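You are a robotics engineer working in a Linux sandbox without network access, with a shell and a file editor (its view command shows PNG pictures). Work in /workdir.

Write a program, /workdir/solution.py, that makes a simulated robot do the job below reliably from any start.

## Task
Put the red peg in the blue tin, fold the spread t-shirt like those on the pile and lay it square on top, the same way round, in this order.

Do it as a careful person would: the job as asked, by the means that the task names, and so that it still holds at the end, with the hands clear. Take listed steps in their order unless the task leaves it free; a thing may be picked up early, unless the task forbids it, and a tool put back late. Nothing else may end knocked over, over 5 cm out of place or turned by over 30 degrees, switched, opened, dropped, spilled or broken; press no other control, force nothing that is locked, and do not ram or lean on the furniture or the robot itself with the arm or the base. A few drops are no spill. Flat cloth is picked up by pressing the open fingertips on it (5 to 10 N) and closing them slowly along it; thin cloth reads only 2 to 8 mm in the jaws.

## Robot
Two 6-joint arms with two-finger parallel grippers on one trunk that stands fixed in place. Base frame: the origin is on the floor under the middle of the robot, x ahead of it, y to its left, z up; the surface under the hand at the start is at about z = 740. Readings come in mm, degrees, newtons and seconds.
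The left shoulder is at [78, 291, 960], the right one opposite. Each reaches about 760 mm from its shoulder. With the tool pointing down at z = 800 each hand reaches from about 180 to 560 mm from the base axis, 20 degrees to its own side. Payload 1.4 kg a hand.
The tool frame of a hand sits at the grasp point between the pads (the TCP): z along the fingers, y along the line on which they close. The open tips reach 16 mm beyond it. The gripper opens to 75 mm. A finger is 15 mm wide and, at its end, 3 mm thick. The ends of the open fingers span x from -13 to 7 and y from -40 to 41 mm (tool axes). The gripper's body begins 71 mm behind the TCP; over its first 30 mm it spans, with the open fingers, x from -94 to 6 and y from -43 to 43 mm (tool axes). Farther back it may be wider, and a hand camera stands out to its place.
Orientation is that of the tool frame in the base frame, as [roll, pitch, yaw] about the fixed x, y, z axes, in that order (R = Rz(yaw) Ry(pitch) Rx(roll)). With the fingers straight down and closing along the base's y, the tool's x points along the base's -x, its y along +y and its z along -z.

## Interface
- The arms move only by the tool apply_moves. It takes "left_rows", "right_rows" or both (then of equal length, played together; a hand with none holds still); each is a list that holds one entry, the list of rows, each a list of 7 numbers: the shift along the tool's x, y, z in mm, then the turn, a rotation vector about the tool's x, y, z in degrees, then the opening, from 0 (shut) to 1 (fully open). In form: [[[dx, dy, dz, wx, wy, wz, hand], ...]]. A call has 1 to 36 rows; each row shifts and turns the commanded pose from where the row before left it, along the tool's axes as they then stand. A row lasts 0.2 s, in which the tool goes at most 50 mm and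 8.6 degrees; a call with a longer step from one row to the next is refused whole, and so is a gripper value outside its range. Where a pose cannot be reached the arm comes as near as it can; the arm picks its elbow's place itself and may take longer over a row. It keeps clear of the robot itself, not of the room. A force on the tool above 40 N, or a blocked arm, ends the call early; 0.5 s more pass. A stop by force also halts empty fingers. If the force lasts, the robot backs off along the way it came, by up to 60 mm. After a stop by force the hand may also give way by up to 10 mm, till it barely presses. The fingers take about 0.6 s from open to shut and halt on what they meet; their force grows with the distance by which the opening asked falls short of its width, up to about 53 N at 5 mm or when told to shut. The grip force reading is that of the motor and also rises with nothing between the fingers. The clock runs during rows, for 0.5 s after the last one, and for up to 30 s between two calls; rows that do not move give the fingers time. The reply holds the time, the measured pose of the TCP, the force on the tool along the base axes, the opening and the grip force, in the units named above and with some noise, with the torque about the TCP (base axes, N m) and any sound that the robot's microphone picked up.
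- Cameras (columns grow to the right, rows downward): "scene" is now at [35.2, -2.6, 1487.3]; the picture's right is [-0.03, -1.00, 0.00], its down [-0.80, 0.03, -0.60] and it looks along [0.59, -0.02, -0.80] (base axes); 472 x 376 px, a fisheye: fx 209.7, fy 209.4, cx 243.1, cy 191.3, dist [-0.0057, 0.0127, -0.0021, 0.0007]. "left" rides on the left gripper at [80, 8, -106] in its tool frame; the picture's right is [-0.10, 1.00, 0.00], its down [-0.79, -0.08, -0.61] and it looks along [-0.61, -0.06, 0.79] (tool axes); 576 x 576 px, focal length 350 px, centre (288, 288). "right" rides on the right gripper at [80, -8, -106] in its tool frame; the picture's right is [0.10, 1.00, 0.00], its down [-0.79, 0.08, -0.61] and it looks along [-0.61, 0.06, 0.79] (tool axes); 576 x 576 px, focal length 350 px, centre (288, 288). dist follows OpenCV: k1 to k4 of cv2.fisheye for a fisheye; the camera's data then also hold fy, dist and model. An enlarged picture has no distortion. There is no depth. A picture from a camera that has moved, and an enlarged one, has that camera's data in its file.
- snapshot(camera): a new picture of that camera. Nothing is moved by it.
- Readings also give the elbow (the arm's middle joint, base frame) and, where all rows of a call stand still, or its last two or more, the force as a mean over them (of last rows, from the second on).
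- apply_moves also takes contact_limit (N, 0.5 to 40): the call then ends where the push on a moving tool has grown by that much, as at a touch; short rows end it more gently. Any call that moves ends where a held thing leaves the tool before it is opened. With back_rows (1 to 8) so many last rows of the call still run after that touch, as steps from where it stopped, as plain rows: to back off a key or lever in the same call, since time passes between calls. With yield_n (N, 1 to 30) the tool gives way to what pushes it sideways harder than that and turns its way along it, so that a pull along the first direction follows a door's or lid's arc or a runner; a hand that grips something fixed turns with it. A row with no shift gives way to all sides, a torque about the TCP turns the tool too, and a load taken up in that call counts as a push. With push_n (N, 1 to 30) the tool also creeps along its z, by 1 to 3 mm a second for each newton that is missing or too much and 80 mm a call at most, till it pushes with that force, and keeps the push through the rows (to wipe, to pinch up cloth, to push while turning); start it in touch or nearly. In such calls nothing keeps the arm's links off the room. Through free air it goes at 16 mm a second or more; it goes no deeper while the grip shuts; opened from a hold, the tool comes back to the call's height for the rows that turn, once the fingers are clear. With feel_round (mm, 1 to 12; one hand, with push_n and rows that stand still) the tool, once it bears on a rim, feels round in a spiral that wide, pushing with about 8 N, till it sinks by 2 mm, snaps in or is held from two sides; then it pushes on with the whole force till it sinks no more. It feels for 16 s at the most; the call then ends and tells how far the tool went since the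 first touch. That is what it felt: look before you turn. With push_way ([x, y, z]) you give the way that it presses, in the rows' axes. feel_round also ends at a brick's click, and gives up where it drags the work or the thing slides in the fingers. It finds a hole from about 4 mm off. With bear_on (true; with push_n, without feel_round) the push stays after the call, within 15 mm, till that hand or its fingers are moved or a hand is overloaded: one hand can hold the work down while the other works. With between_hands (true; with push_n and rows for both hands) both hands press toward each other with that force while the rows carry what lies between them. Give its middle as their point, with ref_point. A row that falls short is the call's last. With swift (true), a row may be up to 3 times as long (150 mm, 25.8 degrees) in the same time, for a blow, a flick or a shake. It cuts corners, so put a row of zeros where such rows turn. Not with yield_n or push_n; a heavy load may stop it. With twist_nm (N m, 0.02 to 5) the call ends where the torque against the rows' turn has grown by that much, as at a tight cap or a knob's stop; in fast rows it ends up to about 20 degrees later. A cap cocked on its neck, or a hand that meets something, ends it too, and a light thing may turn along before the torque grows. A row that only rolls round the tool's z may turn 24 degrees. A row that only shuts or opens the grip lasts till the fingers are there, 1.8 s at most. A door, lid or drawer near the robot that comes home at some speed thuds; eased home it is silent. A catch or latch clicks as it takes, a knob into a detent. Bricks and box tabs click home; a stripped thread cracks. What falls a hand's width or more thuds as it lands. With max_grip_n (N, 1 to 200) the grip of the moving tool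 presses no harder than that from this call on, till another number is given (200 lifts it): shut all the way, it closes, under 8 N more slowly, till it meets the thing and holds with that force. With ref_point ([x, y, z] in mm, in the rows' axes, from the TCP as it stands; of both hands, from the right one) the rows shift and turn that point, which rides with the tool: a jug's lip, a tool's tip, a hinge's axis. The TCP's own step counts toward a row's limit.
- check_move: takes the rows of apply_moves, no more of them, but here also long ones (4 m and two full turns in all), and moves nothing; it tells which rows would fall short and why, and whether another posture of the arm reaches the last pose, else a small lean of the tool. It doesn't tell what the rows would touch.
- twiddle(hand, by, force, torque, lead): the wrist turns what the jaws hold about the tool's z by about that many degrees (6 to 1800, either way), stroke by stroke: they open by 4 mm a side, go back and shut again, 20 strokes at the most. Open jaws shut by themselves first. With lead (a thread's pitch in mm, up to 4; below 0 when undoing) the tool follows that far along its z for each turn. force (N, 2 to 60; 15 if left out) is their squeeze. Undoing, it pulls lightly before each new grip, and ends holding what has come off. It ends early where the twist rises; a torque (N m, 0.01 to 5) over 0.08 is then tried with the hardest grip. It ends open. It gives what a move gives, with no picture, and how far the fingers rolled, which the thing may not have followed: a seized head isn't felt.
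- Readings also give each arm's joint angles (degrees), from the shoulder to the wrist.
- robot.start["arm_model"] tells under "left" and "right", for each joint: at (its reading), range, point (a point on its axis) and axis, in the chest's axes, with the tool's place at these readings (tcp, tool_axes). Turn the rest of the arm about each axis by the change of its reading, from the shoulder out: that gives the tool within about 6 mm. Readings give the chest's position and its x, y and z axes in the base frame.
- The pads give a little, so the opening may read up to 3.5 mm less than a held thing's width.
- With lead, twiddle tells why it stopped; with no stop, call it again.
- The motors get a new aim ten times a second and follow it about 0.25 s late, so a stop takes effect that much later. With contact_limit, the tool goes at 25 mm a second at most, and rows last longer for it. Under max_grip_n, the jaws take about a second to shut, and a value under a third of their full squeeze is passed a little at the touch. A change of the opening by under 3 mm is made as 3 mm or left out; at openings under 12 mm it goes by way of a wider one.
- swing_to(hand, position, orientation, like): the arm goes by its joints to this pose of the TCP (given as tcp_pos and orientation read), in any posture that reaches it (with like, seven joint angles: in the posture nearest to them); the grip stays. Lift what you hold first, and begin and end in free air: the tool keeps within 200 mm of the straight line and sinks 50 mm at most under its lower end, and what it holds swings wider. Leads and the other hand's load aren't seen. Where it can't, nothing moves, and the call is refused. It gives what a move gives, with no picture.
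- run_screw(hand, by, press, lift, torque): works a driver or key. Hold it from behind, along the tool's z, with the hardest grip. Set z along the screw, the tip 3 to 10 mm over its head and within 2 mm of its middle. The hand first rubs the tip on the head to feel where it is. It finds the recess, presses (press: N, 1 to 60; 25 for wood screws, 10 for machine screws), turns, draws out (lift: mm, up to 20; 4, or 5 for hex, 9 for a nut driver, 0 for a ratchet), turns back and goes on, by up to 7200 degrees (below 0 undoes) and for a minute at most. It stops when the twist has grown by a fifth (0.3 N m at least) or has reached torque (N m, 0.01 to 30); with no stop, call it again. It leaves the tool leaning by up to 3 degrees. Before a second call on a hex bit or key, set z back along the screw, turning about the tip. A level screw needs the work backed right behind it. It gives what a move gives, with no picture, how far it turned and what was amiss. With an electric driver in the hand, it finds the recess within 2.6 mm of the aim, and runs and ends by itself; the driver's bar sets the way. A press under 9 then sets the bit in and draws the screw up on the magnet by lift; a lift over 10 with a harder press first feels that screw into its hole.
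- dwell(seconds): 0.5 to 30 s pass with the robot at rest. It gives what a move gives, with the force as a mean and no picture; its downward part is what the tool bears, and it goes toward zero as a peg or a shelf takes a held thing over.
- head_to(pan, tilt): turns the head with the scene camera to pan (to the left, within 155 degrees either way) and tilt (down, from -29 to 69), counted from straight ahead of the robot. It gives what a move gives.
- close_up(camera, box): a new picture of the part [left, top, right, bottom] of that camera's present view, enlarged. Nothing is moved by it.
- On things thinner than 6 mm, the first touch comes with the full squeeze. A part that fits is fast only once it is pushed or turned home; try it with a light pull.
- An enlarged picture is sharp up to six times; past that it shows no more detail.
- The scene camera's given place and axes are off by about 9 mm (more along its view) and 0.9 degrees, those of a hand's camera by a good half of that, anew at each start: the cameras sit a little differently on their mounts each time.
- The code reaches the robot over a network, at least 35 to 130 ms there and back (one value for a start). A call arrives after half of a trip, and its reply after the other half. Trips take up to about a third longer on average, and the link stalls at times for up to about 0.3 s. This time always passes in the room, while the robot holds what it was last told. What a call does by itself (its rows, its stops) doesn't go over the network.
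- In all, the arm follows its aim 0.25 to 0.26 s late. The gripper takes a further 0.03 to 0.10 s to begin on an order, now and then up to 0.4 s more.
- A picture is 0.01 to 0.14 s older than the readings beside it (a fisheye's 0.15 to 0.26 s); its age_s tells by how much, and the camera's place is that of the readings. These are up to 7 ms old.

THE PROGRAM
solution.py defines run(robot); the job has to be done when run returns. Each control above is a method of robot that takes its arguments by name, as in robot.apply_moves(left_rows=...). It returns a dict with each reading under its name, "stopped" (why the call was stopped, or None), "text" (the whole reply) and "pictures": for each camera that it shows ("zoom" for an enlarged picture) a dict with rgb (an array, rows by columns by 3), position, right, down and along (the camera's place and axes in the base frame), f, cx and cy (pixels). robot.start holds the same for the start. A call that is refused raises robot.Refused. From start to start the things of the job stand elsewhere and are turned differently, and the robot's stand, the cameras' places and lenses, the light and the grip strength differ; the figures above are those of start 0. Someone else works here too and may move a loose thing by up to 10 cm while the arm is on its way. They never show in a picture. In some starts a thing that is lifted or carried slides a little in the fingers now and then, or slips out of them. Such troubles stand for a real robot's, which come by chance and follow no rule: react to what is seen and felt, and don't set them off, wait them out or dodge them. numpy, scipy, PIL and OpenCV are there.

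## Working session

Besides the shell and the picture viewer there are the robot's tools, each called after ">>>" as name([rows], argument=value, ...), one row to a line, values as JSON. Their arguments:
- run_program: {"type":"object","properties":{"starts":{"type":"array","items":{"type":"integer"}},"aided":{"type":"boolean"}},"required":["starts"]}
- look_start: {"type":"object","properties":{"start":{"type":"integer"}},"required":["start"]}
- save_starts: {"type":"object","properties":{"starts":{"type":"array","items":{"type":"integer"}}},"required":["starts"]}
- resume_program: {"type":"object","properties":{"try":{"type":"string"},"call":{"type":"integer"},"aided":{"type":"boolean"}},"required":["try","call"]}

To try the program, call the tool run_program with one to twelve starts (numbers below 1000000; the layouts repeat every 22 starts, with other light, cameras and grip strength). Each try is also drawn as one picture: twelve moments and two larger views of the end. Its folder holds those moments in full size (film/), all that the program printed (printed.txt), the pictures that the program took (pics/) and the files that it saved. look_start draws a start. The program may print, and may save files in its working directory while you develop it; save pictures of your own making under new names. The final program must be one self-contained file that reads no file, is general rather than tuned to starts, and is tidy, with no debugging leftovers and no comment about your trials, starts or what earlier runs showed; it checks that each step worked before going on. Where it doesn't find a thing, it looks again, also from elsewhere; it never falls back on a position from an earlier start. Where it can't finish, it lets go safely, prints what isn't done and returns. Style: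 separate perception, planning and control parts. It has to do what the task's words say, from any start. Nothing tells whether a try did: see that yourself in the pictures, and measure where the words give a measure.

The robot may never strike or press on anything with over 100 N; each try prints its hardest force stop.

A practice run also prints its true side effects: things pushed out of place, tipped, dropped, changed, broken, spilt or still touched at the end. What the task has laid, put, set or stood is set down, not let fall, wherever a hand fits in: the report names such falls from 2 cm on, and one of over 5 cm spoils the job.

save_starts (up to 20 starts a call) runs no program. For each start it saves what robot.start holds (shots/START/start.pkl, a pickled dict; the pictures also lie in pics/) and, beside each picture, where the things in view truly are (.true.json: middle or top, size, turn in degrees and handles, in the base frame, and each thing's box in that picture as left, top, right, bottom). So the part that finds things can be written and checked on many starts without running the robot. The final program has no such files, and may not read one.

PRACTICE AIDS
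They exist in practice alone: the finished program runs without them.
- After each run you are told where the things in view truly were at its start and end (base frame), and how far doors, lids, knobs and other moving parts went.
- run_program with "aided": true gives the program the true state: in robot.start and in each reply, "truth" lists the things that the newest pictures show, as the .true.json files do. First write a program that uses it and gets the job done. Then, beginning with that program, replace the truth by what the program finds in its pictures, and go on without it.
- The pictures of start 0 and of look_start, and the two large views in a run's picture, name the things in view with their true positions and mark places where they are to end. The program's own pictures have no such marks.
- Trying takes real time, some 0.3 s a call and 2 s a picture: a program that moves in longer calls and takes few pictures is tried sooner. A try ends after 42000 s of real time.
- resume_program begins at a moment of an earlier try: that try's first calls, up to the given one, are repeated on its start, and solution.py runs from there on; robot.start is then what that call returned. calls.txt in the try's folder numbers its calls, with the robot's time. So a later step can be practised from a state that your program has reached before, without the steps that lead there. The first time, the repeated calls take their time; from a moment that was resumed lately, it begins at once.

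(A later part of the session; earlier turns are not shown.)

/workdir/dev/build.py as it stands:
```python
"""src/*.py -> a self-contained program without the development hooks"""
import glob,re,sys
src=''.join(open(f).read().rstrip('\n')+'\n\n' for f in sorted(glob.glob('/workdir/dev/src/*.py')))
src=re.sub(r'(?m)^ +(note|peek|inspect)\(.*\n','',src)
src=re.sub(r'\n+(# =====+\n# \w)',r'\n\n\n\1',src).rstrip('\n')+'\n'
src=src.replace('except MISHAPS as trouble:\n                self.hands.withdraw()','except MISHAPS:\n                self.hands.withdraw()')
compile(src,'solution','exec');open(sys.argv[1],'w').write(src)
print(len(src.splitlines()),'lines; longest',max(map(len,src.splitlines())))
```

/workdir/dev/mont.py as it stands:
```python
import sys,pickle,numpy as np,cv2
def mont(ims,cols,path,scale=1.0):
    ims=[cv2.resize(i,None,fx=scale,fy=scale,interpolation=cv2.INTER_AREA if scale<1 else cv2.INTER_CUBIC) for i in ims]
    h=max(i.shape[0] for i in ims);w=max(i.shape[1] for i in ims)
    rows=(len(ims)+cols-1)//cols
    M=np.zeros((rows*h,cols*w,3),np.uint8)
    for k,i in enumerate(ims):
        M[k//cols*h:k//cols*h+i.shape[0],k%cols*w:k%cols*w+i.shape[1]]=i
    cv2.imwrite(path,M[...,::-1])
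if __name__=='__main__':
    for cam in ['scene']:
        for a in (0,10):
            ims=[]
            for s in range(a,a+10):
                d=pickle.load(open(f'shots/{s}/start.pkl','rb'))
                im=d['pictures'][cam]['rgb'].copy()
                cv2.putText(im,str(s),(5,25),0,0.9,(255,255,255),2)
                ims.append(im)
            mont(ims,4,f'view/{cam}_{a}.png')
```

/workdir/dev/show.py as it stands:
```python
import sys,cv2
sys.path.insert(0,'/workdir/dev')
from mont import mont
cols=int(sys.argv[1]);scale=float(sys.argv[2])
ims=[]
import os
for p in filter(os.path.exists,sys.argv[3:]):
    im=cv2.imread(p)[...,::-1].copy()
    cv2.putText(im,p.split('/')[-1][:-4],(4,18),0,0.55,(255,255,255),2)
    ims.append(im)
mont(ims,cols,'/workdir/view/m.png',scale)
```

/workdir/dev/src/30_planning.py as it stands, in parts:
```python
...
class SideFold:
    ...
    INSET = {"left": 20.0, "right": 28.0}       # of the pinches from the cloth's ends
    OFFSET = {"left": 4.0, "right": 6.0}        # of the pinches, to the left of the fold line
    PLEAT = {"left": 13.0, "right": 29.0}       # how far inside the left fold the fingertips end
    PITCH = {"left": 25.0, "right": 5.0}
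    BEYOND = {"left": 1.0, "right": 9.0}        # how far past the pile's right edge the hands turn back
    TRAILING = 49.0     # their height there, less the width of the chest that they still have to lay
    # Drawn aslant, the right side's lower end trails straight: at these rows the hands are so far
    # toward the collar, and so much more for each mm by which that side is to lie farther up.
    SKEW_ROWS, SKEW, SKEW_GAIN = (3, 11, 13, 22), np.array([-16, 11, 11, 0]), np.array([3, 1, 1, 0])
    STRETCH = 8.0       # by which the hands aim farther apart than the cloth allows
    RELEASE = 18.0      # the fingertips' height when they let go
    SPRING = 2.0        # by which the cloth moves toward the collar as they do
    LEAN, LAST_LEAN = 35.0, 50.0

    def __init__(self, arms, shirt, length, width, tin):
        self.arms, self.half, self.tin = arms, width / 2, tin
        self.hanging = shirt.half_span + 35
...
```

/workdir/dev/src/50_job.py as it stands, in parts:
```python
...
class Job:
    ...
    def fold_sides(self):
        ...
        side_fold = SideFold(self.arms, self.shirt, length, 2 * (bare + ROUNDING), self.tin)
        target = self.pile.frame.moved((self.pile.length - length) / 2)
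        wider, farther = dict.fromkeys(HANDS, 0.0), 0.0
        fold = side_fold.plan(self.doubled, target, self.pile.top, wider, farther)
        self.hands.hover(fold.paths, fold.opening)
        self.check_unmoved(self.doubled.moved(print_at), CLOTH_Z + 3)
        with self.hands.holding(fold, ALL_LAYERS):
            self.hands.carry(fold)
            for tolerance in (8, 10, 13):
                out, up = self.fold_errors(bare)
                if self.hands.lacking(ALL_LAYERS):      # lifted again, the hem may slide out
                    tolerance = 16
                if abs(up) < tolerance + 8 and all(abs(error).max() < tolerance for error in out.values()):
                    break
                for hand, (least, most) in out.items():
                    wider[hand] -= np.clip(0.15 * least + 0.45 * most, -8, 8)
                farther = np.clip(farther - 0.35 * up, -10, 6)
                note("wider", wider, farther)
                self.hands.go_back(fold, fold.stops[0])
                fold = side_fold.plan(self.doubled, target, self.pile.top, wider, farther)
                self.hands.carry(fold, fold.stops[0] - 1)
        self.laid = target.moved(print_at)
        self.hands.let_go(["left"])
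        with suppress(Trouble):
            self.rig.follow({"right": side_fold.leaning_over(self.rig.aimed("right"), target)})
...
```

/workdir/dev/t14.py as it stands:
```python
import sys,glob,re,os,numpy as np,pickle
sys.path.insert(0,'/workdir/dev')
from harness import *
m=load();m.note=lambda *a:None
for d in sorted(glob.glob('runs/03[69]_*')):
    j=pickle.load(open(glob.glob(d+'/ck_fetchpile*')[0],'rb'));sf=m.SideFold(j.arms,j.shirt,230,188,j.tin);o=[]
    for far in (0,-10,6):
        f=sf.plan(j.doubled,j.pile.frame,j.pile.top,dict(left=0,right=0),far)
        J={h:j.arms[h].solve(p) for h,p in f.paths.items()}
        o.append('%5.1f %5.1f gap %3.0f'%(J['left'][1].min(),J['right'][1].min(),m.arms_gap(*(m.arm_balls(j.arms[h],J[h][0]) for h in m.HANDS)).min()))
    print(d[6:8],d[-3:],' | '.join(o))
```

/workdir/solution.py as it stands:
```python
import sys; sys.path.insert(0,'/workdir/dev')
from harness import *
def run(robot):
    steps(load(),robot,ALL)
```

>>> run_program(starts=[545,540,533,547,522,517,494,429,472,492,434,470], aided=true)

```text
start 545: the program ran to its end; ended at 452 s after 283 calls; force stops 0; side effects: none; picture: runs/042_start545/film.png
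truly, at the start (base frame, mm): red peg middle [473.0, -33.0, 748.0], turned -41.0 degrees; yellow t-shirt middle [551.0, -239.0, 742.0], its own corners (two of the hem, then the upper outer ends) [[303.0, -98.0, 742.0], [338.0, -429.0, 742.0], [692.0, -478.0, 743.0], [639.0, 24.0, 743.0]], the middle of its top edge [753.0, -218.0, 742.0], 100% lying open; blue tin middle [501.0, 151.0, 763.0], turned -106.0 degrees
truly, at the end (base frame, mm): red peg middle [499.0, 151.0, 752.0], turned -15.0 degrees; blue tin inside top [501.0, 151.0, 744.0], turned -16.0 degrees; yellow t-shirt middle [483.0, -609.0, 792.0], its own corners (two of the hem, then the upper outer ends) [[588.0, -531.0, 783.0], [544.0, -578.0, 783.0], [463.0, -555.0, 783.0], [509.0, -638.0, 791.0]], the middle of its top edge [599.0, -594.0, 786.0], 29% lying open; blue tin middle [501.0, 151.0, 763.0], turned -106.0 degrees; medium clay pot middle [410.0, 660.0, 1141.0], turned 0.0 degrees; folded yellow t-shirt middle [494.0, -603.0, 771.0], turned -81.0 degrees; folded yellow t-shirt middle [505.0, -596.0, 750.0], turned -81.0 degrees; large clay pot middle [-22.0, 660.0, 870.0], turned 0.0 degrees

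start 540: the program ran to its end; ended at 449 s after 276 calls; force stops 0; side effects: none; picture: runs/042_start540/film.png
truly, at the start (base frame, mm): red peg middle [360.0, 55.0, 748.0], turned -1.0 degrees; blue tin inside top [499.0, 167.0, 744.0], turned 11.0 degrees; yellow t-shirt middle [501.0, -189.0, 742.0], its own corners (two of the hem, then the upper outer ends) [[253.0, -48.0, 742.0], [288.0, -379.0, 742.0], [642.0, -428.0, 743.0], [589.0, 74.0, 743.0]], the middle of its top edge [703.0, -168.0, 742.0], 100% lying open; blue tin middle [499.0, 167.0, 763.0], turned -79.0 degrees
truly, at the end (base frame, mm): red peg middle [497.0, 168.0, 752.0], turned -20.0 degrees; blue tin inside top [499.0, 167.0, 744.0], turned 11.0 degrees; yellow t-shirt middle [484.0, -560.0, 793.0], its own corners (two of the hem, then the upper outer ends) [[594.0, -569.0, 783.0], [549.0, -583.0, 783.0], [501.0, -513.0, 783.0], [500.0, -599.0, 802.0]], the middle of its top edge [591.0, -608.0, 783.0], 29% lying open; blue tin middle [499.0, 167.0, 763.0], turned -79.0 degrees; folded yellow t-shirt middle [493.0, -567.0, 771.0], turned -113.0 degrees; medium clay pot middle [360.0, 710.0, 1141.0], turned 0.0 degrees; folded yellow t-shirt middle [500.0, -568.0, 750.0], turned -115.0 degrees

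start 533: the program ran to its end; ended at 406 s after 257 calls; force stops 0; side effects: none; picture: runs/042_start533/film.png
truly, at the start (base frame, mm): red peg middle [451.0, 90.0, 748.0], turned -19.0 degrees; blue tin inside top [450.0, 221.0, 744.0], turned 25.0 degrees; yellow t-shirt middle [501.0, -189.0, 742.0], its own corners (two of the hem, then the upper outer ends) [[253.0, -48.0, 742.0], [288.0, -379.0, 742.0], [642.0, -428.0, 743.0], [589.0, 74.0, 743.0]], the middle of its top edge [703.0, -168.0, 742.0], 100% lying open; blue tin middle [450.0, 221.0, 763.0], turned -65.0 degrees
truly, at the end (base frame, mm): red peg middle [451.0, 217.0, 752.0], turned -14.0 degrees; blue tin inside top [450.0, 221.0, 744.0], turned 25.0 degrees; yellow t-shirt middle [453.0, -568.0, 792.0], its own corners (two of the hem, then the upper outer ends) [[555.0, -550.0, 783.0], [528.0, -597.0, 783.0], [475.0, -533.0, 782.0], [467.0, -597.0, 791.0]], the middle of its top edge [568.0, -585.0, 783.0], 30% lying open; blue tin middle [450.0, 221.0, 763.0], turned -65.0 degrees; folded yellow t-shirt middle [460.0, -566.0, 771.0], turned -103.0 degrees; folded yellow t-shirt middle [469.0, -575.0, 750.0], turned -104.0 degrees; medium clay pot middle [360.0, 710.0, 1141.0], turned 0.0 degrees

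start 547: the program ran to its end; ended at 404 s after 258 calls; force stops 0; side effects: none; picture: runs/042_start547/film.png
truly, at the start (base frame, mm): red peg middle [480.0, -3.0, 748.0], turned -6.0 degrees; blue tin inside top [497.0, 200.0, 744.0], turned 40.0 degrees; yellow t-shirt middle [551.0, -189.0, 742.0], its own corners (two of the hem, then the upper outer ends) [[303.0, -48.0, 742.0], [338.0, -379.0, 742.0], [692.0, -428.0, 743.0], [639.0, 74.0, 743.0]], the middle of its top edge [753.0, -168.0, 742.0], 100% lying open; blue tin middle [497.0, 200.0, 763.0], turned -50.0 degrees; folded yellow t-shirt middle [455.0, -550.0, 771.0], turned -73.0 degrees; folded yellow t-shirt middle [468.0, -549.0, 750.0], turned -76.0 degrees
truly, at the end (base frame, mm): red peg middle [497.0, 200.0, 752.0], turned -11.0 degrees; blue tin inside top [497.0, 200.0, 744.0], turned 40.0 degrees; yellow t-shirt middle [446.0, -548.0, 792.0], its own corners (two of the hem, then the upper outer ends) [[530.0, -466.0, 785.0], [527.0, -535.0, 783.0], [442.0, -509.0, 783.0], [471.0, -565.0, 795.0]], the middle of its top edge [555.0, -509.0, 783.0], 30% lying open; blue tin middle [497.0, 200.0, 763.0], turned -50.0 degrees; folded yellow t-shirt middle [460.0, -543.0, 771.0], turned -71.0 degrees; folded yellow t-shirt middle [472.0, -539.0, 750.0], turned -73.0 degrees; medium clay pot middle [410.0, 710.0, 1141.0], turned 0.0 degrees

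start 522: the program ran to its end; ended at 424 s after 274 calls; force stops 0; side effects: none; picture: runs/042_start522/film.png
truly, at the start (base frame, mm): red peg middle [341.0, 29.0, 748.0], turned -34.0 degrees; blue tin inside top [567.0, 178.0, 744.0], turned 15.0 degrees; yellow t-shirt middle [501.0, -189.0, 742.0], its own corners (two of the hem, then the upper outer ends) [[253.0, -48.0, 742.0], [288.0, -379.0, 742.0], [642.0, -428.0, 743.0], [589.0, 74.0, 743.0]], the middle of its top edge [703.0, -168.0, 742.0], 100% lying open; blue tin middle [567.0, 178.0, 763.0], turned -75.0 degrees; folded yellow t-shirt middle [524.0, -580.0, 771.0], turned -59.0 degrees
truly, at the end (base frame, mm): red peg middle [566.0, 173.0, 752.0], turned -15.0 degrees; blue tin inside top [567.0, 178.0, 744.0], turned 15.0 degrees; yellow t-shirt middle [515.0, -586.0, 791.0], its own corners (two of the hem, then the upper outer ends) [[588.0, -512.0, 783.0], [583.0, -557.0, 783.0], [494.0, -540.0, 783.0], [557.0, -601.0, 792.0]], the middle of its top edge [622.0, -530.0, 783.0], 30% lying open; blue tin middle [567.0, 178.0, 763.0], turned -75.0 degrees; medium clay pot middle [360.0, 710.0, 1141.0], turned 0.0 degrees; folded yellow t-shirt middle [529.0, -578.0, 771.0], turned -60.0 degrees; folded yellow t-shirt middle [538.0, -581.0, 750.0], turned -60.0 degrees

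start 517: the program ran to its end; ended at 449 s after 277 calls; force stops 0; side effects: none; picture: runs/042_start517/film.png
truly, at the start (base frame, mm): red peg middle [443.0, -4.0, 748.0], turned 4.0 degrees; blue tin inside top [513.0, 126.0, 744.0], turned -59.0 degrees; yellow t-shirt middle [551.0, -239.0, 742.0], its own corners (two of the hem, then the upper outer ends) [[303.0, -98.0, 742.0], [338.0, -429.0, 742.0], [692.0, -478.0, 743.0], [639.0, 24.0, 743.0]], the middle of its top edge [753.0, -218.0, 742.0], 100% lying open; blue tin middle [513.0, 126.0, 763.0], turned -149.0 degrees; folded yellow t-shirt middle [469.0, -583.0, 771.0], turned -112.0 degrees; folded yellow t-shirt middle [474.0, -590.0, 750.0], turned -115.0 degrees
truly, at the end (base frame, mm): red peg middle [508.0, 129.0, 752.0], turned -16.0 degrees; blue tin inside top [512.0, 126.0, 744.0], turned -59.0 degrees; yellow t-shirt middle [449.0, -577.0, 793.0], its own corners (two of the hem, then the upper outer ends) [[514.0, -543.0, 796.0], [517.0, -619.0, 783.0], [479.0, -535.0, 783.0], [473.0, -622.0, 792.0]], the middle of its top edge [558.0, -625.0, 783.0], 30% lying open; blue tin middle [512.0, 126.0, 763.0], turned -149.0 degrees; medium clay pot middle [410.0, 660.0, 1141.0], turned 0.0 degrees; folded yellow t-shirt middle [465.0, -584.0, 771.0], turned -112.0 degrees; folded yellow t-shirt middle [471.0, -587.0, 750.0], turned -113.0 degrees

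start 494: the program ran to its end; ended at 434 s after 268 calls; force stops 0; side effects: none; picture: runs/042_start494/film.png
truly, at the start (base frame, mm): red peg middle [503.0, 110.0, 748.0], turned -48.0 degrees; blue tin inside top [481.0, 226.0, 744.0], turned -6.0 degrees; yellow t-shirt middle [551.0, -139.0, 742.0], its own corners (two of the hem, then the upper outer ends) [[303.0, 2.0, 742.0], [338.0, -329.0, 742.0], [692.0, -378.0, 743.0], [639.0, 124.0, 743.0]], the middle of its top edge [753.0, -118.0, 742.0], 100% lying open; blue tin middle [481.0, 226.0, 763.0], turned -96.0 degrees; folded yellow t-shirt middle [472.0, -480.0, 771.0], turned -75.0 degrees
truly, at the end (base frame, mm): red peg middle [481.0, 223.0, 752.0], turned -12.0 degrees; blue tin inside top [481.0, 226.0, 744.0], turned -6.0 degrees; yellow t-shirt middle [465.0, -483.0, 792.0], its own corners (two of the hem, then the upper outer ends) [[551.0, -431.0, 783.0], [534.0, -452.0, 783.0], [459.0, -414.0, 783.0], [499.0, -517.0, 793.0]], the middle of its top edge [579.0, -453.0, 783.0], 29% lying open; blue tin middle [481.0, 226.0, 763.0], turned -96.0 degrees; folded yellow t-shirt middle [475.0, -477.0, 771.0], turned -73.0 degrees; folded yellow t-shirt middle [487.0, -475.0, 750.0], turned -75.0 degrees

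start 429: the program ran to its end; ended at 415 s after 265 calls; force stops 0; side effects: none; picture: runs/042_start429/film.png
truly, at the start (base frame, mm): red peg middle [443.0, -4.0, 748.0], turned 4.0 degrees; blue tin inside top [513.0, 126.0, 744.0], turned -59.0 degrees; yellow t-shirt middle [551.0, -239.0, 742.0], its own corners (two of the hem, then the upper outer ends) [[303.0, -98.0, 742.0], [338.0, -429.0, 742.0], [692.0, -478.0, 743.0], [639.0, 24.0, 743.0]], the middle of its top edge [753.0, -218.0, 742.0], 100% lying open; blue tin middle [513.0, 126.0, 763.0], turned -149.0 degrees; folded yellow t-shirt middle [469.0, -583.0, 771.0], turned -112.0 degrees; folded yellow t-shirt middle [474.0, -590.0, 750.0], turned -115.0 degrees
truly, at the end (base frame, mm): red peg middle [510.0, 125.0, 752.0], turned -20.0 degrees; blue tin inside top [513.0, 126.0, 744.0], turned -59.0 degrees; yellow t-shirt middle [457.0, -579.0, 792.0], its own corners (two of the hem, then the upper outer ends) [[568.0, -583.0, 783.0], [521.0, -618.0, 783.0], [477.0, -548.0, 783.0], [471.0, -623.0, 791.0]], the middle of its top edge [568.0, -624.0, 783.0], 30% lying open; medium clay pot middle [410.0, 660.0, 1141.0], turned 0.0 degrees; blue tin middle [513.0, 126.0, 763.0], turned -149.0 degrees; folded yellow t-shirt middle [467.0, -584.0, 771.0], turned -112.0 degrees; folded yellow t-shirt middle [474.0, -585.0, 750.0], turned -113.0 degrees

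start 472: the program ran to its end; ended at 388 s after 249 calls; force stops 0; side effects: none; picture: runs/042_start472/film.png
truly, at the start (base frame, mm): red peg middle [503.0, 110.0, 748.0], turned -48.0 degrees; blue tin inside top [481.0, 226.0, 744.0], turned -6.0 degrees; yellow t-shirt middle [551.0, -139.0, 742.0], its own corners (two of the hem, then the upper outer ends) [[303.0, 2.0, 742.0], [338.0, -329.0, 742.0], [692.0, -378.0, 743.0], [639.0, 124.0, 743.0]], the middle of its top edge [753.0, -118.0, 742.0], 100% lying open; blue tin middle [481.0, 226.0, 763.0], turned -96.0 degrees; folded yellow t-shirt middle [472.0, -480.0, 771.0], turned -75.0 degrees; folded yellow t-shirt middle [486.0, -479.0, 750.0], turned -77.0 degrees
truly, at the end (base frame, mm): red peg middle [479.0, 225.0, 752.0], turned -6.0 degrees; blue tin inside top [481.0, 226.0, 744.0], turned -6.0 degrees; yellow t-shirt middle [466.0, -484.0, 791.0], its own corners (two of the hem, then the upper outer ends) [[553.0, -414.0, 783.0], [541.0, -473.0, 783.0], [463.0, -435.0, 783.0], [495.0, -509.0, 792.0]], the middle of its top edge [582.0, -451.0, 784.0], 30% lying open; blue tin middle [481.0, 226.0, 763.0], turned -96.0 degrees; folded yellow t-shirt middle [474.0, -477.0, 771.0], turned -74.0 degrees; folded yellow t-shirt middle [486.0, -473.0, 750.0], turned -76.0 degrees

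start 492: the program ran to its end; ended at 425 s after 264 calls; force stops 0; side effects: none; picture: runs/042_start492/film.png
truly, at the start (base frame, mm): red peg middle [457.0, 43.0, 748.0], turned -9.0 degrees; blue tin inside top [542.0, 226.0, 744.0], turned -21.0 degrees; yellow t-shirt middle [551.0, -189.0, 742.0], its own corners (two of the hem, then the upper outer ends) [[303.0, -48.0, 742.0], [338.0, -379.0, 742.0], [692.0, -428.0, 743.0], [639.0, 74.0, 743.0]], the middle of its top edge [753.0, -168.0, 742.0], 100% lying open; blue tin middle [542.0, 226.0, 763.0], turned -111.0 degrees; folded yellow t-shirt middle [476.0, -541.0, 771.0], turned -113.0 degrees; folded yellow t-shirt middle [481.0, -547.0, 750.0], turned -116.0 degrees
truly, at the end (base frame, mm): red peg middle [538.0, 224.0, 752.0], turned -8.0 degrees; blue tin inside top [542.0, 226.0, 744.0], turned -21.0 degrees; yellow t-shirt middle [462.0, -539.0, 792.0], its own corners (two of the hem, then the upper outer ends) [[567.0, -541.0, 783.0], [531.0, -558.0, 783.0], [496.0, -488.0, 783.0], [475.0, -585.0, 791.0]], the middle of its top edge [573.0, -584.0, 784.0], 29% lying open; blue tin middle [542.0, 226.0, 763.0], turned -111.0 degrees; folded yellow t-shirt middle [474.0, -541.0, 771.0], turned -112.0 degrees; folded yellow t-shirt middle [481.0, -544.0, 750.0], turned -114.0 degrees; medium clay pot middle [410.0, 710.0, 1141.0], turned 0.0 degrees

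start 434: the program ran to its end; ended at 419 s after 254 calls; force stops 0; side effects: none; picture: runs/042_start434/film.png
truly, at the start (base frame, mm): red peg middle [341.0, 29.0, 748.0], turned -34.0 degrees; blue tin inside top [567.0, 178.0, 744.0], turned 15.0 degrees; yellow t-shirt middle [501.0, -189.0, 742.0], its own corners (two of the hem, then the upper outer ends) [[253.0, -48.0, 742.0], [288.0, -379.0, 742.0], [642.0, -428.0, 743.0], [589.0, 74.0, 743.0]], the middle of its top edge [703.0, -168.0, 742.0], 100% lying open; blue tin middle [567.0, 178.0, 763.0], turned -75.0 degrees
truly, at the end (base frame, mm): red peg middle [562.0, 176.0, 752.0], turned -13.0 degrees; blue tin inside top [567.0, 178.0, 744.0], turned 15.0 degrees; yellow t-shirt middle [514.0, -588.0, 791.0], its own corners (two of the hem, then the upper outer ends) [[579.0, -499.0, 783.0], [593.0, -569.0, 783.0], [513.0, -546.0, 783.0], [553.0, -600.0, 791.0]], the middle of its top edge [616.0, -529.0, 785.0], 31% lying open; blue tin middle [567.0, 178.0, 763.0], turned -75.0 degrees; medium clay pot middle [360.0, 710.0, 1141.0], turned 0.0 degrees; folded yellow t-shirt middle [525.0, -582.0, 771.0], turned -59.0 degrees; folded yellow t-shirt middle [532.0, -582.0, 750.0], turned -59.0 degrees

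start 470: the program ran to its end; ended at 467 s after 273 calls; force stops 0; side effects: none; picture: runs/042_start470/film.png
truly, at the start (base frame, mm): red peg middle [457.0, 43.0, 748.0], turned -9.0 degrees; blue tin inside top [542.0, 226.0, 744.0], turned -21.0 degrees; yellow t-shirt middle [551.0, -189.0, 742.0], its own corners (two of the hem, then the upper outer ends) [[303.0, -48.0, 742.0], [338.0, -379.0, 742.0], [692.0, -428.0, 743.0], [639.0, 74.0, 743.0]], the middle of its top edge [753.0, -168.0, 742.0], 100% lying open; blue tin middle [542.0, 226.0, 763.0], turned -111.0 degrees
truly, at the end (base frame, mm): red peg middle [540.0, 224.0, 752.0], turned -6.0 degrees; blue tin inside top [542.0, 226.0, 744.0], turned -21.0 degrees; yellow t-shirt middle [467.0, -538.0, 792.0], its own corners (two of the hem, then the upper outer ends) [[580.0, -530.0, 783.0], [533.0, -566.0, 783.0], [506.0, -496.0, 783.0], [479.0, -576.0, 791.0]], the middle of its top edge [576.0, -585.0, 783.0], 30% lying open; blue tin middle [542.0, 226.0, 763.0], turned -111.0 degrees; folded yellow t-shirt middle [478.0, -539.0, 771.0], turned -113.0 degrees; folded yellow t-shirt middle [486.0, -541.0, 750.0], turned -115.0 degrees; medium clay pot middle [410.0, 710.0, 1141.0], turned 0.0 degrees
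```

```bash
cd /workdir; cp dev/built_v2.py solution.py; python3 - <<'E'
import glob,re
for d in sorted(glob.glob('runs/042_*')):
    L=[l.split(' ',2)[-1].strip() for l in open(d+'/log.txt')];g=lambda k:[l for l in L if l.startswith(k)]
    E=g('edge');T=g('TRUE')[1:];W=g('wider');o=[]
    for k,e in enumerate(E):
        n=[int(x) for x in re.findall(r'-?\d+',T[k])];c=e.split()[-1]
        o.append(f'c={c[:5]} NR{n[2]},{n[3]}'+(f' >{W[k].split()[-1]}' if k<len(W) else ''))
    n=[int(x) for x in re.findall(r'-?\d+',T[-1])]
    gaps=re.findall(r'\] ([\d.]+)\)',g('carried')[-1])
    print(d[-3:],' | '.join(o[:-2]),'|| end',n[:10],n[18],gaps,*g('TROUBLE'))
E
python3 dev/show.py 6 0.8 runs/042_*/packet.png
```

```text
429 c=29.5 NR-105,-78 >-7.5 | c=0.53 NR-116,-101 >-4.9 | c=1.53 NR-110,-102 || end [109, 0, -108, -99, 91, -97, 96, 98, -103, 99] 812 ['3.8', '4.6']
434 c=-1.79 NR-121,-99 || end [105, -1, -117, -95, 93, -100, 89, 103, -100, 106] 809 ['4.3', '6.8']
470 c=10.8 NR-111,-91 >-0.99 | c=-1.16 NR-116,-104 >2.21 | c=3.8 NR-112,-100 || end [108, -3, -110, -101, 108, -94, 82, 99, -105, 89] 809 ['4.3', '5.0']
472 c=8.8 NR-115,-89 >-0.30 | c=-1.15 NR-111,-105 || end [109, -5, -112, -105, 103, -95, 92, 92, -106, 90] 809 ['4.9', '4.5']
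492 c=18.4 NR-110,-93 >-3.6 | c=0.40 NR-116,-107 >-0.98 | c=2.40 NR-113,-102 || end [109, -3, -110, -102, 109, -84, 91, 94, -105, 87] 810 ['4.3', '6.4']
494 c=14.3 NR-114,-89 >-2.20 | c=10.3 NR-103,-108 >-3.00 | c=8.3 NR-103,-96 || end [107, -6, -100, -99, 108, -87, 90, 91, -109, 85] 810 ['3.8', '4.2']
517 c=24.1 NR-95,-89 >-5.7 | c=-5.9 NR-124,-101 >-0.80 | c=1.15 NR-113,-106 >1.60 || end [101, -2, -117, -100, 95, -92, 80, 104, -113, 87] 814 ['4.0', '5.3']
522 c=15.8 NR-97,-98 >-2.74 | c=21.8 NR-100,-92 >-7.6 | c=7.8 NR-113,-94 || end [104, -4, -111, -95, 93, -93, 91, 93, -108, 98] 811 ['3.7', '4.3']
533 c=20.1 NR-105,-88 >-4.2 | c=13.1 NR-107,-106 || end [109, 4, -105, -103, 106, -96, 85, 102, -97, 98] 813 ['3.8', '4.6']
540 c=32.7 NR-101,-83 >-8.7 | c=7.7 NR-115,-98 >-8.6 | c=5.7 NR-115,-93 >-7.8 || end [106, 0, -112, -92, 105, -80, 88, 103, -107, 95] 814 ['3.1', '4.7']
545 c=29.0 NR-92,-93 >-7.4 | c=11.0 NR-106,-100 >-8.4 | c=7.0 NR-110,-97 || end [105, -6, -108, -99, 101, -86, 104, 82, -101, 87] 813 ['3.2', '4.4']
547 c=18.4 NR-98,-100 >-3.6 | c=16.4 NR-94,-98 >-6.6 | c=17.4 NR-96,-106 || end [100, 2, -95, -106, 95, -96, 79, 104, -107, 97] 812 ['3.2', '4.1']
```

View /workdir/view/m.png

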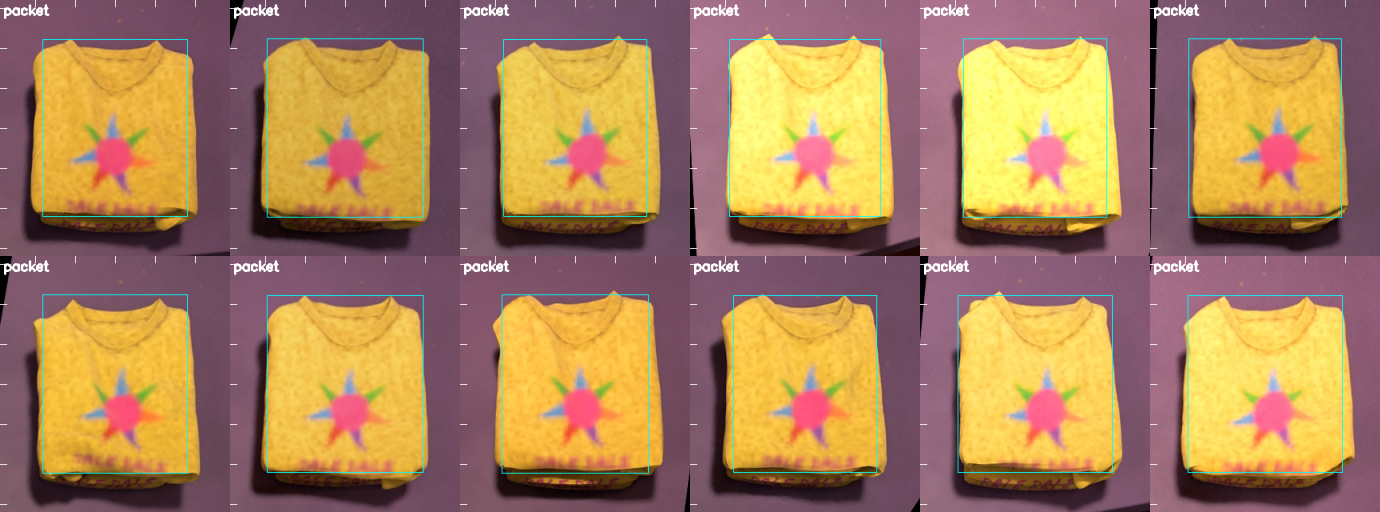

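```bash
cd /workdir; python3 - <<'E'
def edit(f,*pairs):
    s=open(f).read()
    for a,b in pairs:
        assert s.count(a)==1,a
        s=s.replace(a,b)
    open(f,'w').write(s)
edit('dev/src/30_planning.py',("np.array([-16, 11, 11, 0])","np.array([-24, 8, 8, 0])"))
edit('dev/src/50_job.py',("0.35 * up, -10, 6)","0.35 * up, -8, 7)"),("(8, 10, 13)","(8, 11, 15)"))
E
sed -i 's/(0,-10,6)/(0,-8,7)/; s/03\[69\]_/04[2]_/' dev/t14.py; python3 dev/t14.py | awk '{print}' | head -12; python3 dev/t2.py | tail -3 | head -2; python3 dev/build.py dev/built_v3.py; cp dev/built_v3.py solution.py; grep -n -E "note\(|peek\(|inspect\(|truth|open\(" solution.py; diff dev/built_v2.py solution.py
```

```text
42 429   6.5   6.6 gap  32 |   5.0   7.0 gap  32 |   5.8   5.8 gap  32
42 434   4.2   5.0 gap  33 |   4.2   7.5 gap  33 |   4.2   6.1 gap  33
42 470   5.3   7.5 gap  33 |   4.3   6.8 gap  31 |   4.4   7.5 gap  33
42 472   4.6   4.5 gap  33 |   4.3   5.8 gap  35 |   4.6   4.3 gap  32
42 492   6.8   7.4 gap  34 |   6.8   6.1 gap  31 |   6.8   6.2 gap  34
42 494   4.5   8.1 gap  36 |   5.5   7.0 gap  30 |   4.6   7.1 gap  34
42 517   6.5   7.5 gap  32 |   6.8   8.3 gap  30 |   6.5   6.3 gap  32
42 522   5.7   4.9 gap  35 |   5.7   7.4 gap  35 |   5.7   6.1 gap  34
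42 533   7.6   7.2 gap  32 |   8.3   7.2 gap  37 |   4.7   7.2 gap  35
42 540   7.4   7.8 gap  33 |   5.2   8.6 gap  32 |   7.4   6.8 gap  37
42 545   7.0   5.8 gap  31 |   7.2   7.2 gap  31 |   7.2   8.2 gap  31
42 547   7.4   7.7 gap  28 |   4.8   7.6 gap  33 |   5.2   7.2 gap  28
check_laid 106 692
return_pile 124 845
1916 lines; longest 110
475,476c475,476
< def right_edges(view, slab):
<     """How far right of a slab's middle line cloth ends, all along its lower and its upper half.
---
> class RightSide:
>     """How far right of a slab's middle line cloth ends, wherever it borders on the bare table."""
478,485c478,494
<     Places where the cloth does not border on the bare table are left out.
<     """
<     half, middle = 170, slab.frame.moved(slab.length / 2)
<     cloth, table = (view.from_above(mask, middle, slab.top, half, 1)[:, :half] > 0.5
<                     for mask in (view.cloth, grown(view.table, 9)))
<     first, rows = np.argmax(cloth, 1), np.arange(len(cloth))
<     seen = cloth.any(1) & table[rows, first] & (abs(abs(rows - half) / slab.length - 0.25) < 0.16)
<     return [half - first[seen & part] for part in (rows < half, rows > half)]
---
>     def __init__(self, view, slab):
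>         half, middle = 170, slab.frame.moved(slab.length / 2)
>         cloth, table = (view.from_above(mask, middle, slab.top, half, 1)[:, :half] > 0.5
>                         for mask in (view.cloth, grown(view.table, 9)))
>         first, rows = np.argmax(cloth, 1), np.arange(len(cloth))
>         seen = cloth.any(1) & table[rows, first]
>         self.u, self.reach = rows[seen] - half + slab.length / 2, half - first[seen]
>         # the same along its lower and along its upper half
>         self.halves = [self.reach[abs(self.u / slab.length - share) < 0.16] for share in (0.25, 0.75)]
> 
>     def lower_corner(self):
>         """How far up the slab this side begins, or None where that is hidden."""
>         beside = self.reach[(self.u > 50) & (self.u < 100)]
>         if len(beside) < 10:
>             return None
>         corner = self.u[self.reach > np.median(beside) - 10].min()
>         return corner if np.any((self.u < corner) & (self.u > corner - 25)) else None
973,974c982,984
<     # (row, shift toward the collar) of the hands as they lay it: drawn aslant, its lower end trails straight
<     SKEW = ((3, -14.0), (11, 12.0), (13, 12.0), (22, 0.0))
---
>     # Drawn aslant, the right side's lower end trails straight: at these rows the hands are so far
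>     # toward the collar, and so much more for each mm by which that side is to lie farther up.
>     SKEW_ROWS, SKEW, SKEW_GAIN = (3, 11, 13, 22), np.array([-24, 8, 8, 0]), np.array([3, 1, 1, 0])
1018c1028
<     def plan(self, piece, target, top, wider):
---
>     def plan(self, piece, target, top, wider, farther):
1028c1038
<             skew = np.interp(np.arange(len(v)), *zip(*self.SKEW))
---
>             skew = np.interp(np.arange(len(v)), self.SKEW_ROWS, self.SKEW + farther * self.SKEW_GAIN)
1551,1552c1561,1562
< # How far a well laid right fold shows beyond that edge, seen aslant, at each hand's end of the held shirt.
< OVERHANG = {"left": 21.0, "right": 21.0}
---
> OVERHANG = 21.0                         # how far beyond that edge a well laid right fold shows, aslant
> CORNER = 8.0                            # how far up the pile that fold's lower end shows
1823,1824c1833,1834
<     def pile_edges(self):
<         return right_edges(self.eyes.scene(around(slab_corners(self.pile), 45)), self.pile)
---
>     def pile_side(self):
>         return RightSide(self.eyes.scene(around(slab_corners(self.pile), 45)), self.pile)
1827,1830c1837,1846
<         """How much too far out the laid shirt's right fold lies at each hand's end: at least and at most."""
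<         edges = self.pile_edges()
<         return {hand: np.percentile(edge, [20, 90]) - bare - OVERHANG[hand]
<                 for hand, edge in zip(HANDS, edges) if len(edge) > 10}
---
>         """How the laid shirt's right fold is off.
> 
>         Tells how much too far out it lies at each hand's end, at least and at most,
>         and how much too far up it begins.
>         """
>         side = self.pile_side()
>         corner = side.lower_corner()
>         out = {hand: np.percentile(half, [20, 90]) - bare - OVERHANG
>                for hand, half in zip(HANDS, side.halves) if len(half) > 10}
>         return out, 0.0 if corner is None else corner - CORNER
1835c1851
<         edges = np.concatenate(self.pile_edges())
---
>         edges = np.concatenate(self.pile_side().halves)
1841,1842c1857,1858
<         wider = dict.fromkeys(HANDS, 0.0)
<         fold = side_fold.plan(self.doubled, target, self.pile.top, wider)
---
>         wider, farther = dict.fromkeys(HANDS, 0.0), 0.0
>         fold = side_fold.plan(self.doubled, target, self.pile.top, wider, farther)
1847,1848c1863,1864
<             for tolerance in (8, 10, 13):
<                 errors = self.fold_errors(bare)
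---
>             for tolerance in (8, 11, 15):
>                 out, up = self.fold_errors(bare)
1851c1867
<                 if all(abs(error).max() < tolerance for error in errors.values()):
---
>                 if abs(up) < tolerance + 8 and all(abs(error).max() < tolerance for error in out.values()):
1853c1869
<                 for hand, (least, most) in errors.items():
---
>                 for hand, (least, most) in out.items():
1854a1871
>                 farther = np.clip(farther - 0.35 * up, -8, 7)
1856c1873
<                 fold = side_fold.plan(self.doubled, target, self.pile.top, wider)
---
>                 fold = side_fold.plan(self.doubled, target, self.pile.top, wider, farther)
```

```bash
cd /workdir; cmp solution.py dev/built_v3.py && echo same; python3 -c "import solution; print(solution.run)"; rm -rf __pycache__
```

```text
same
<function run at 0x7fe0af471760>
```

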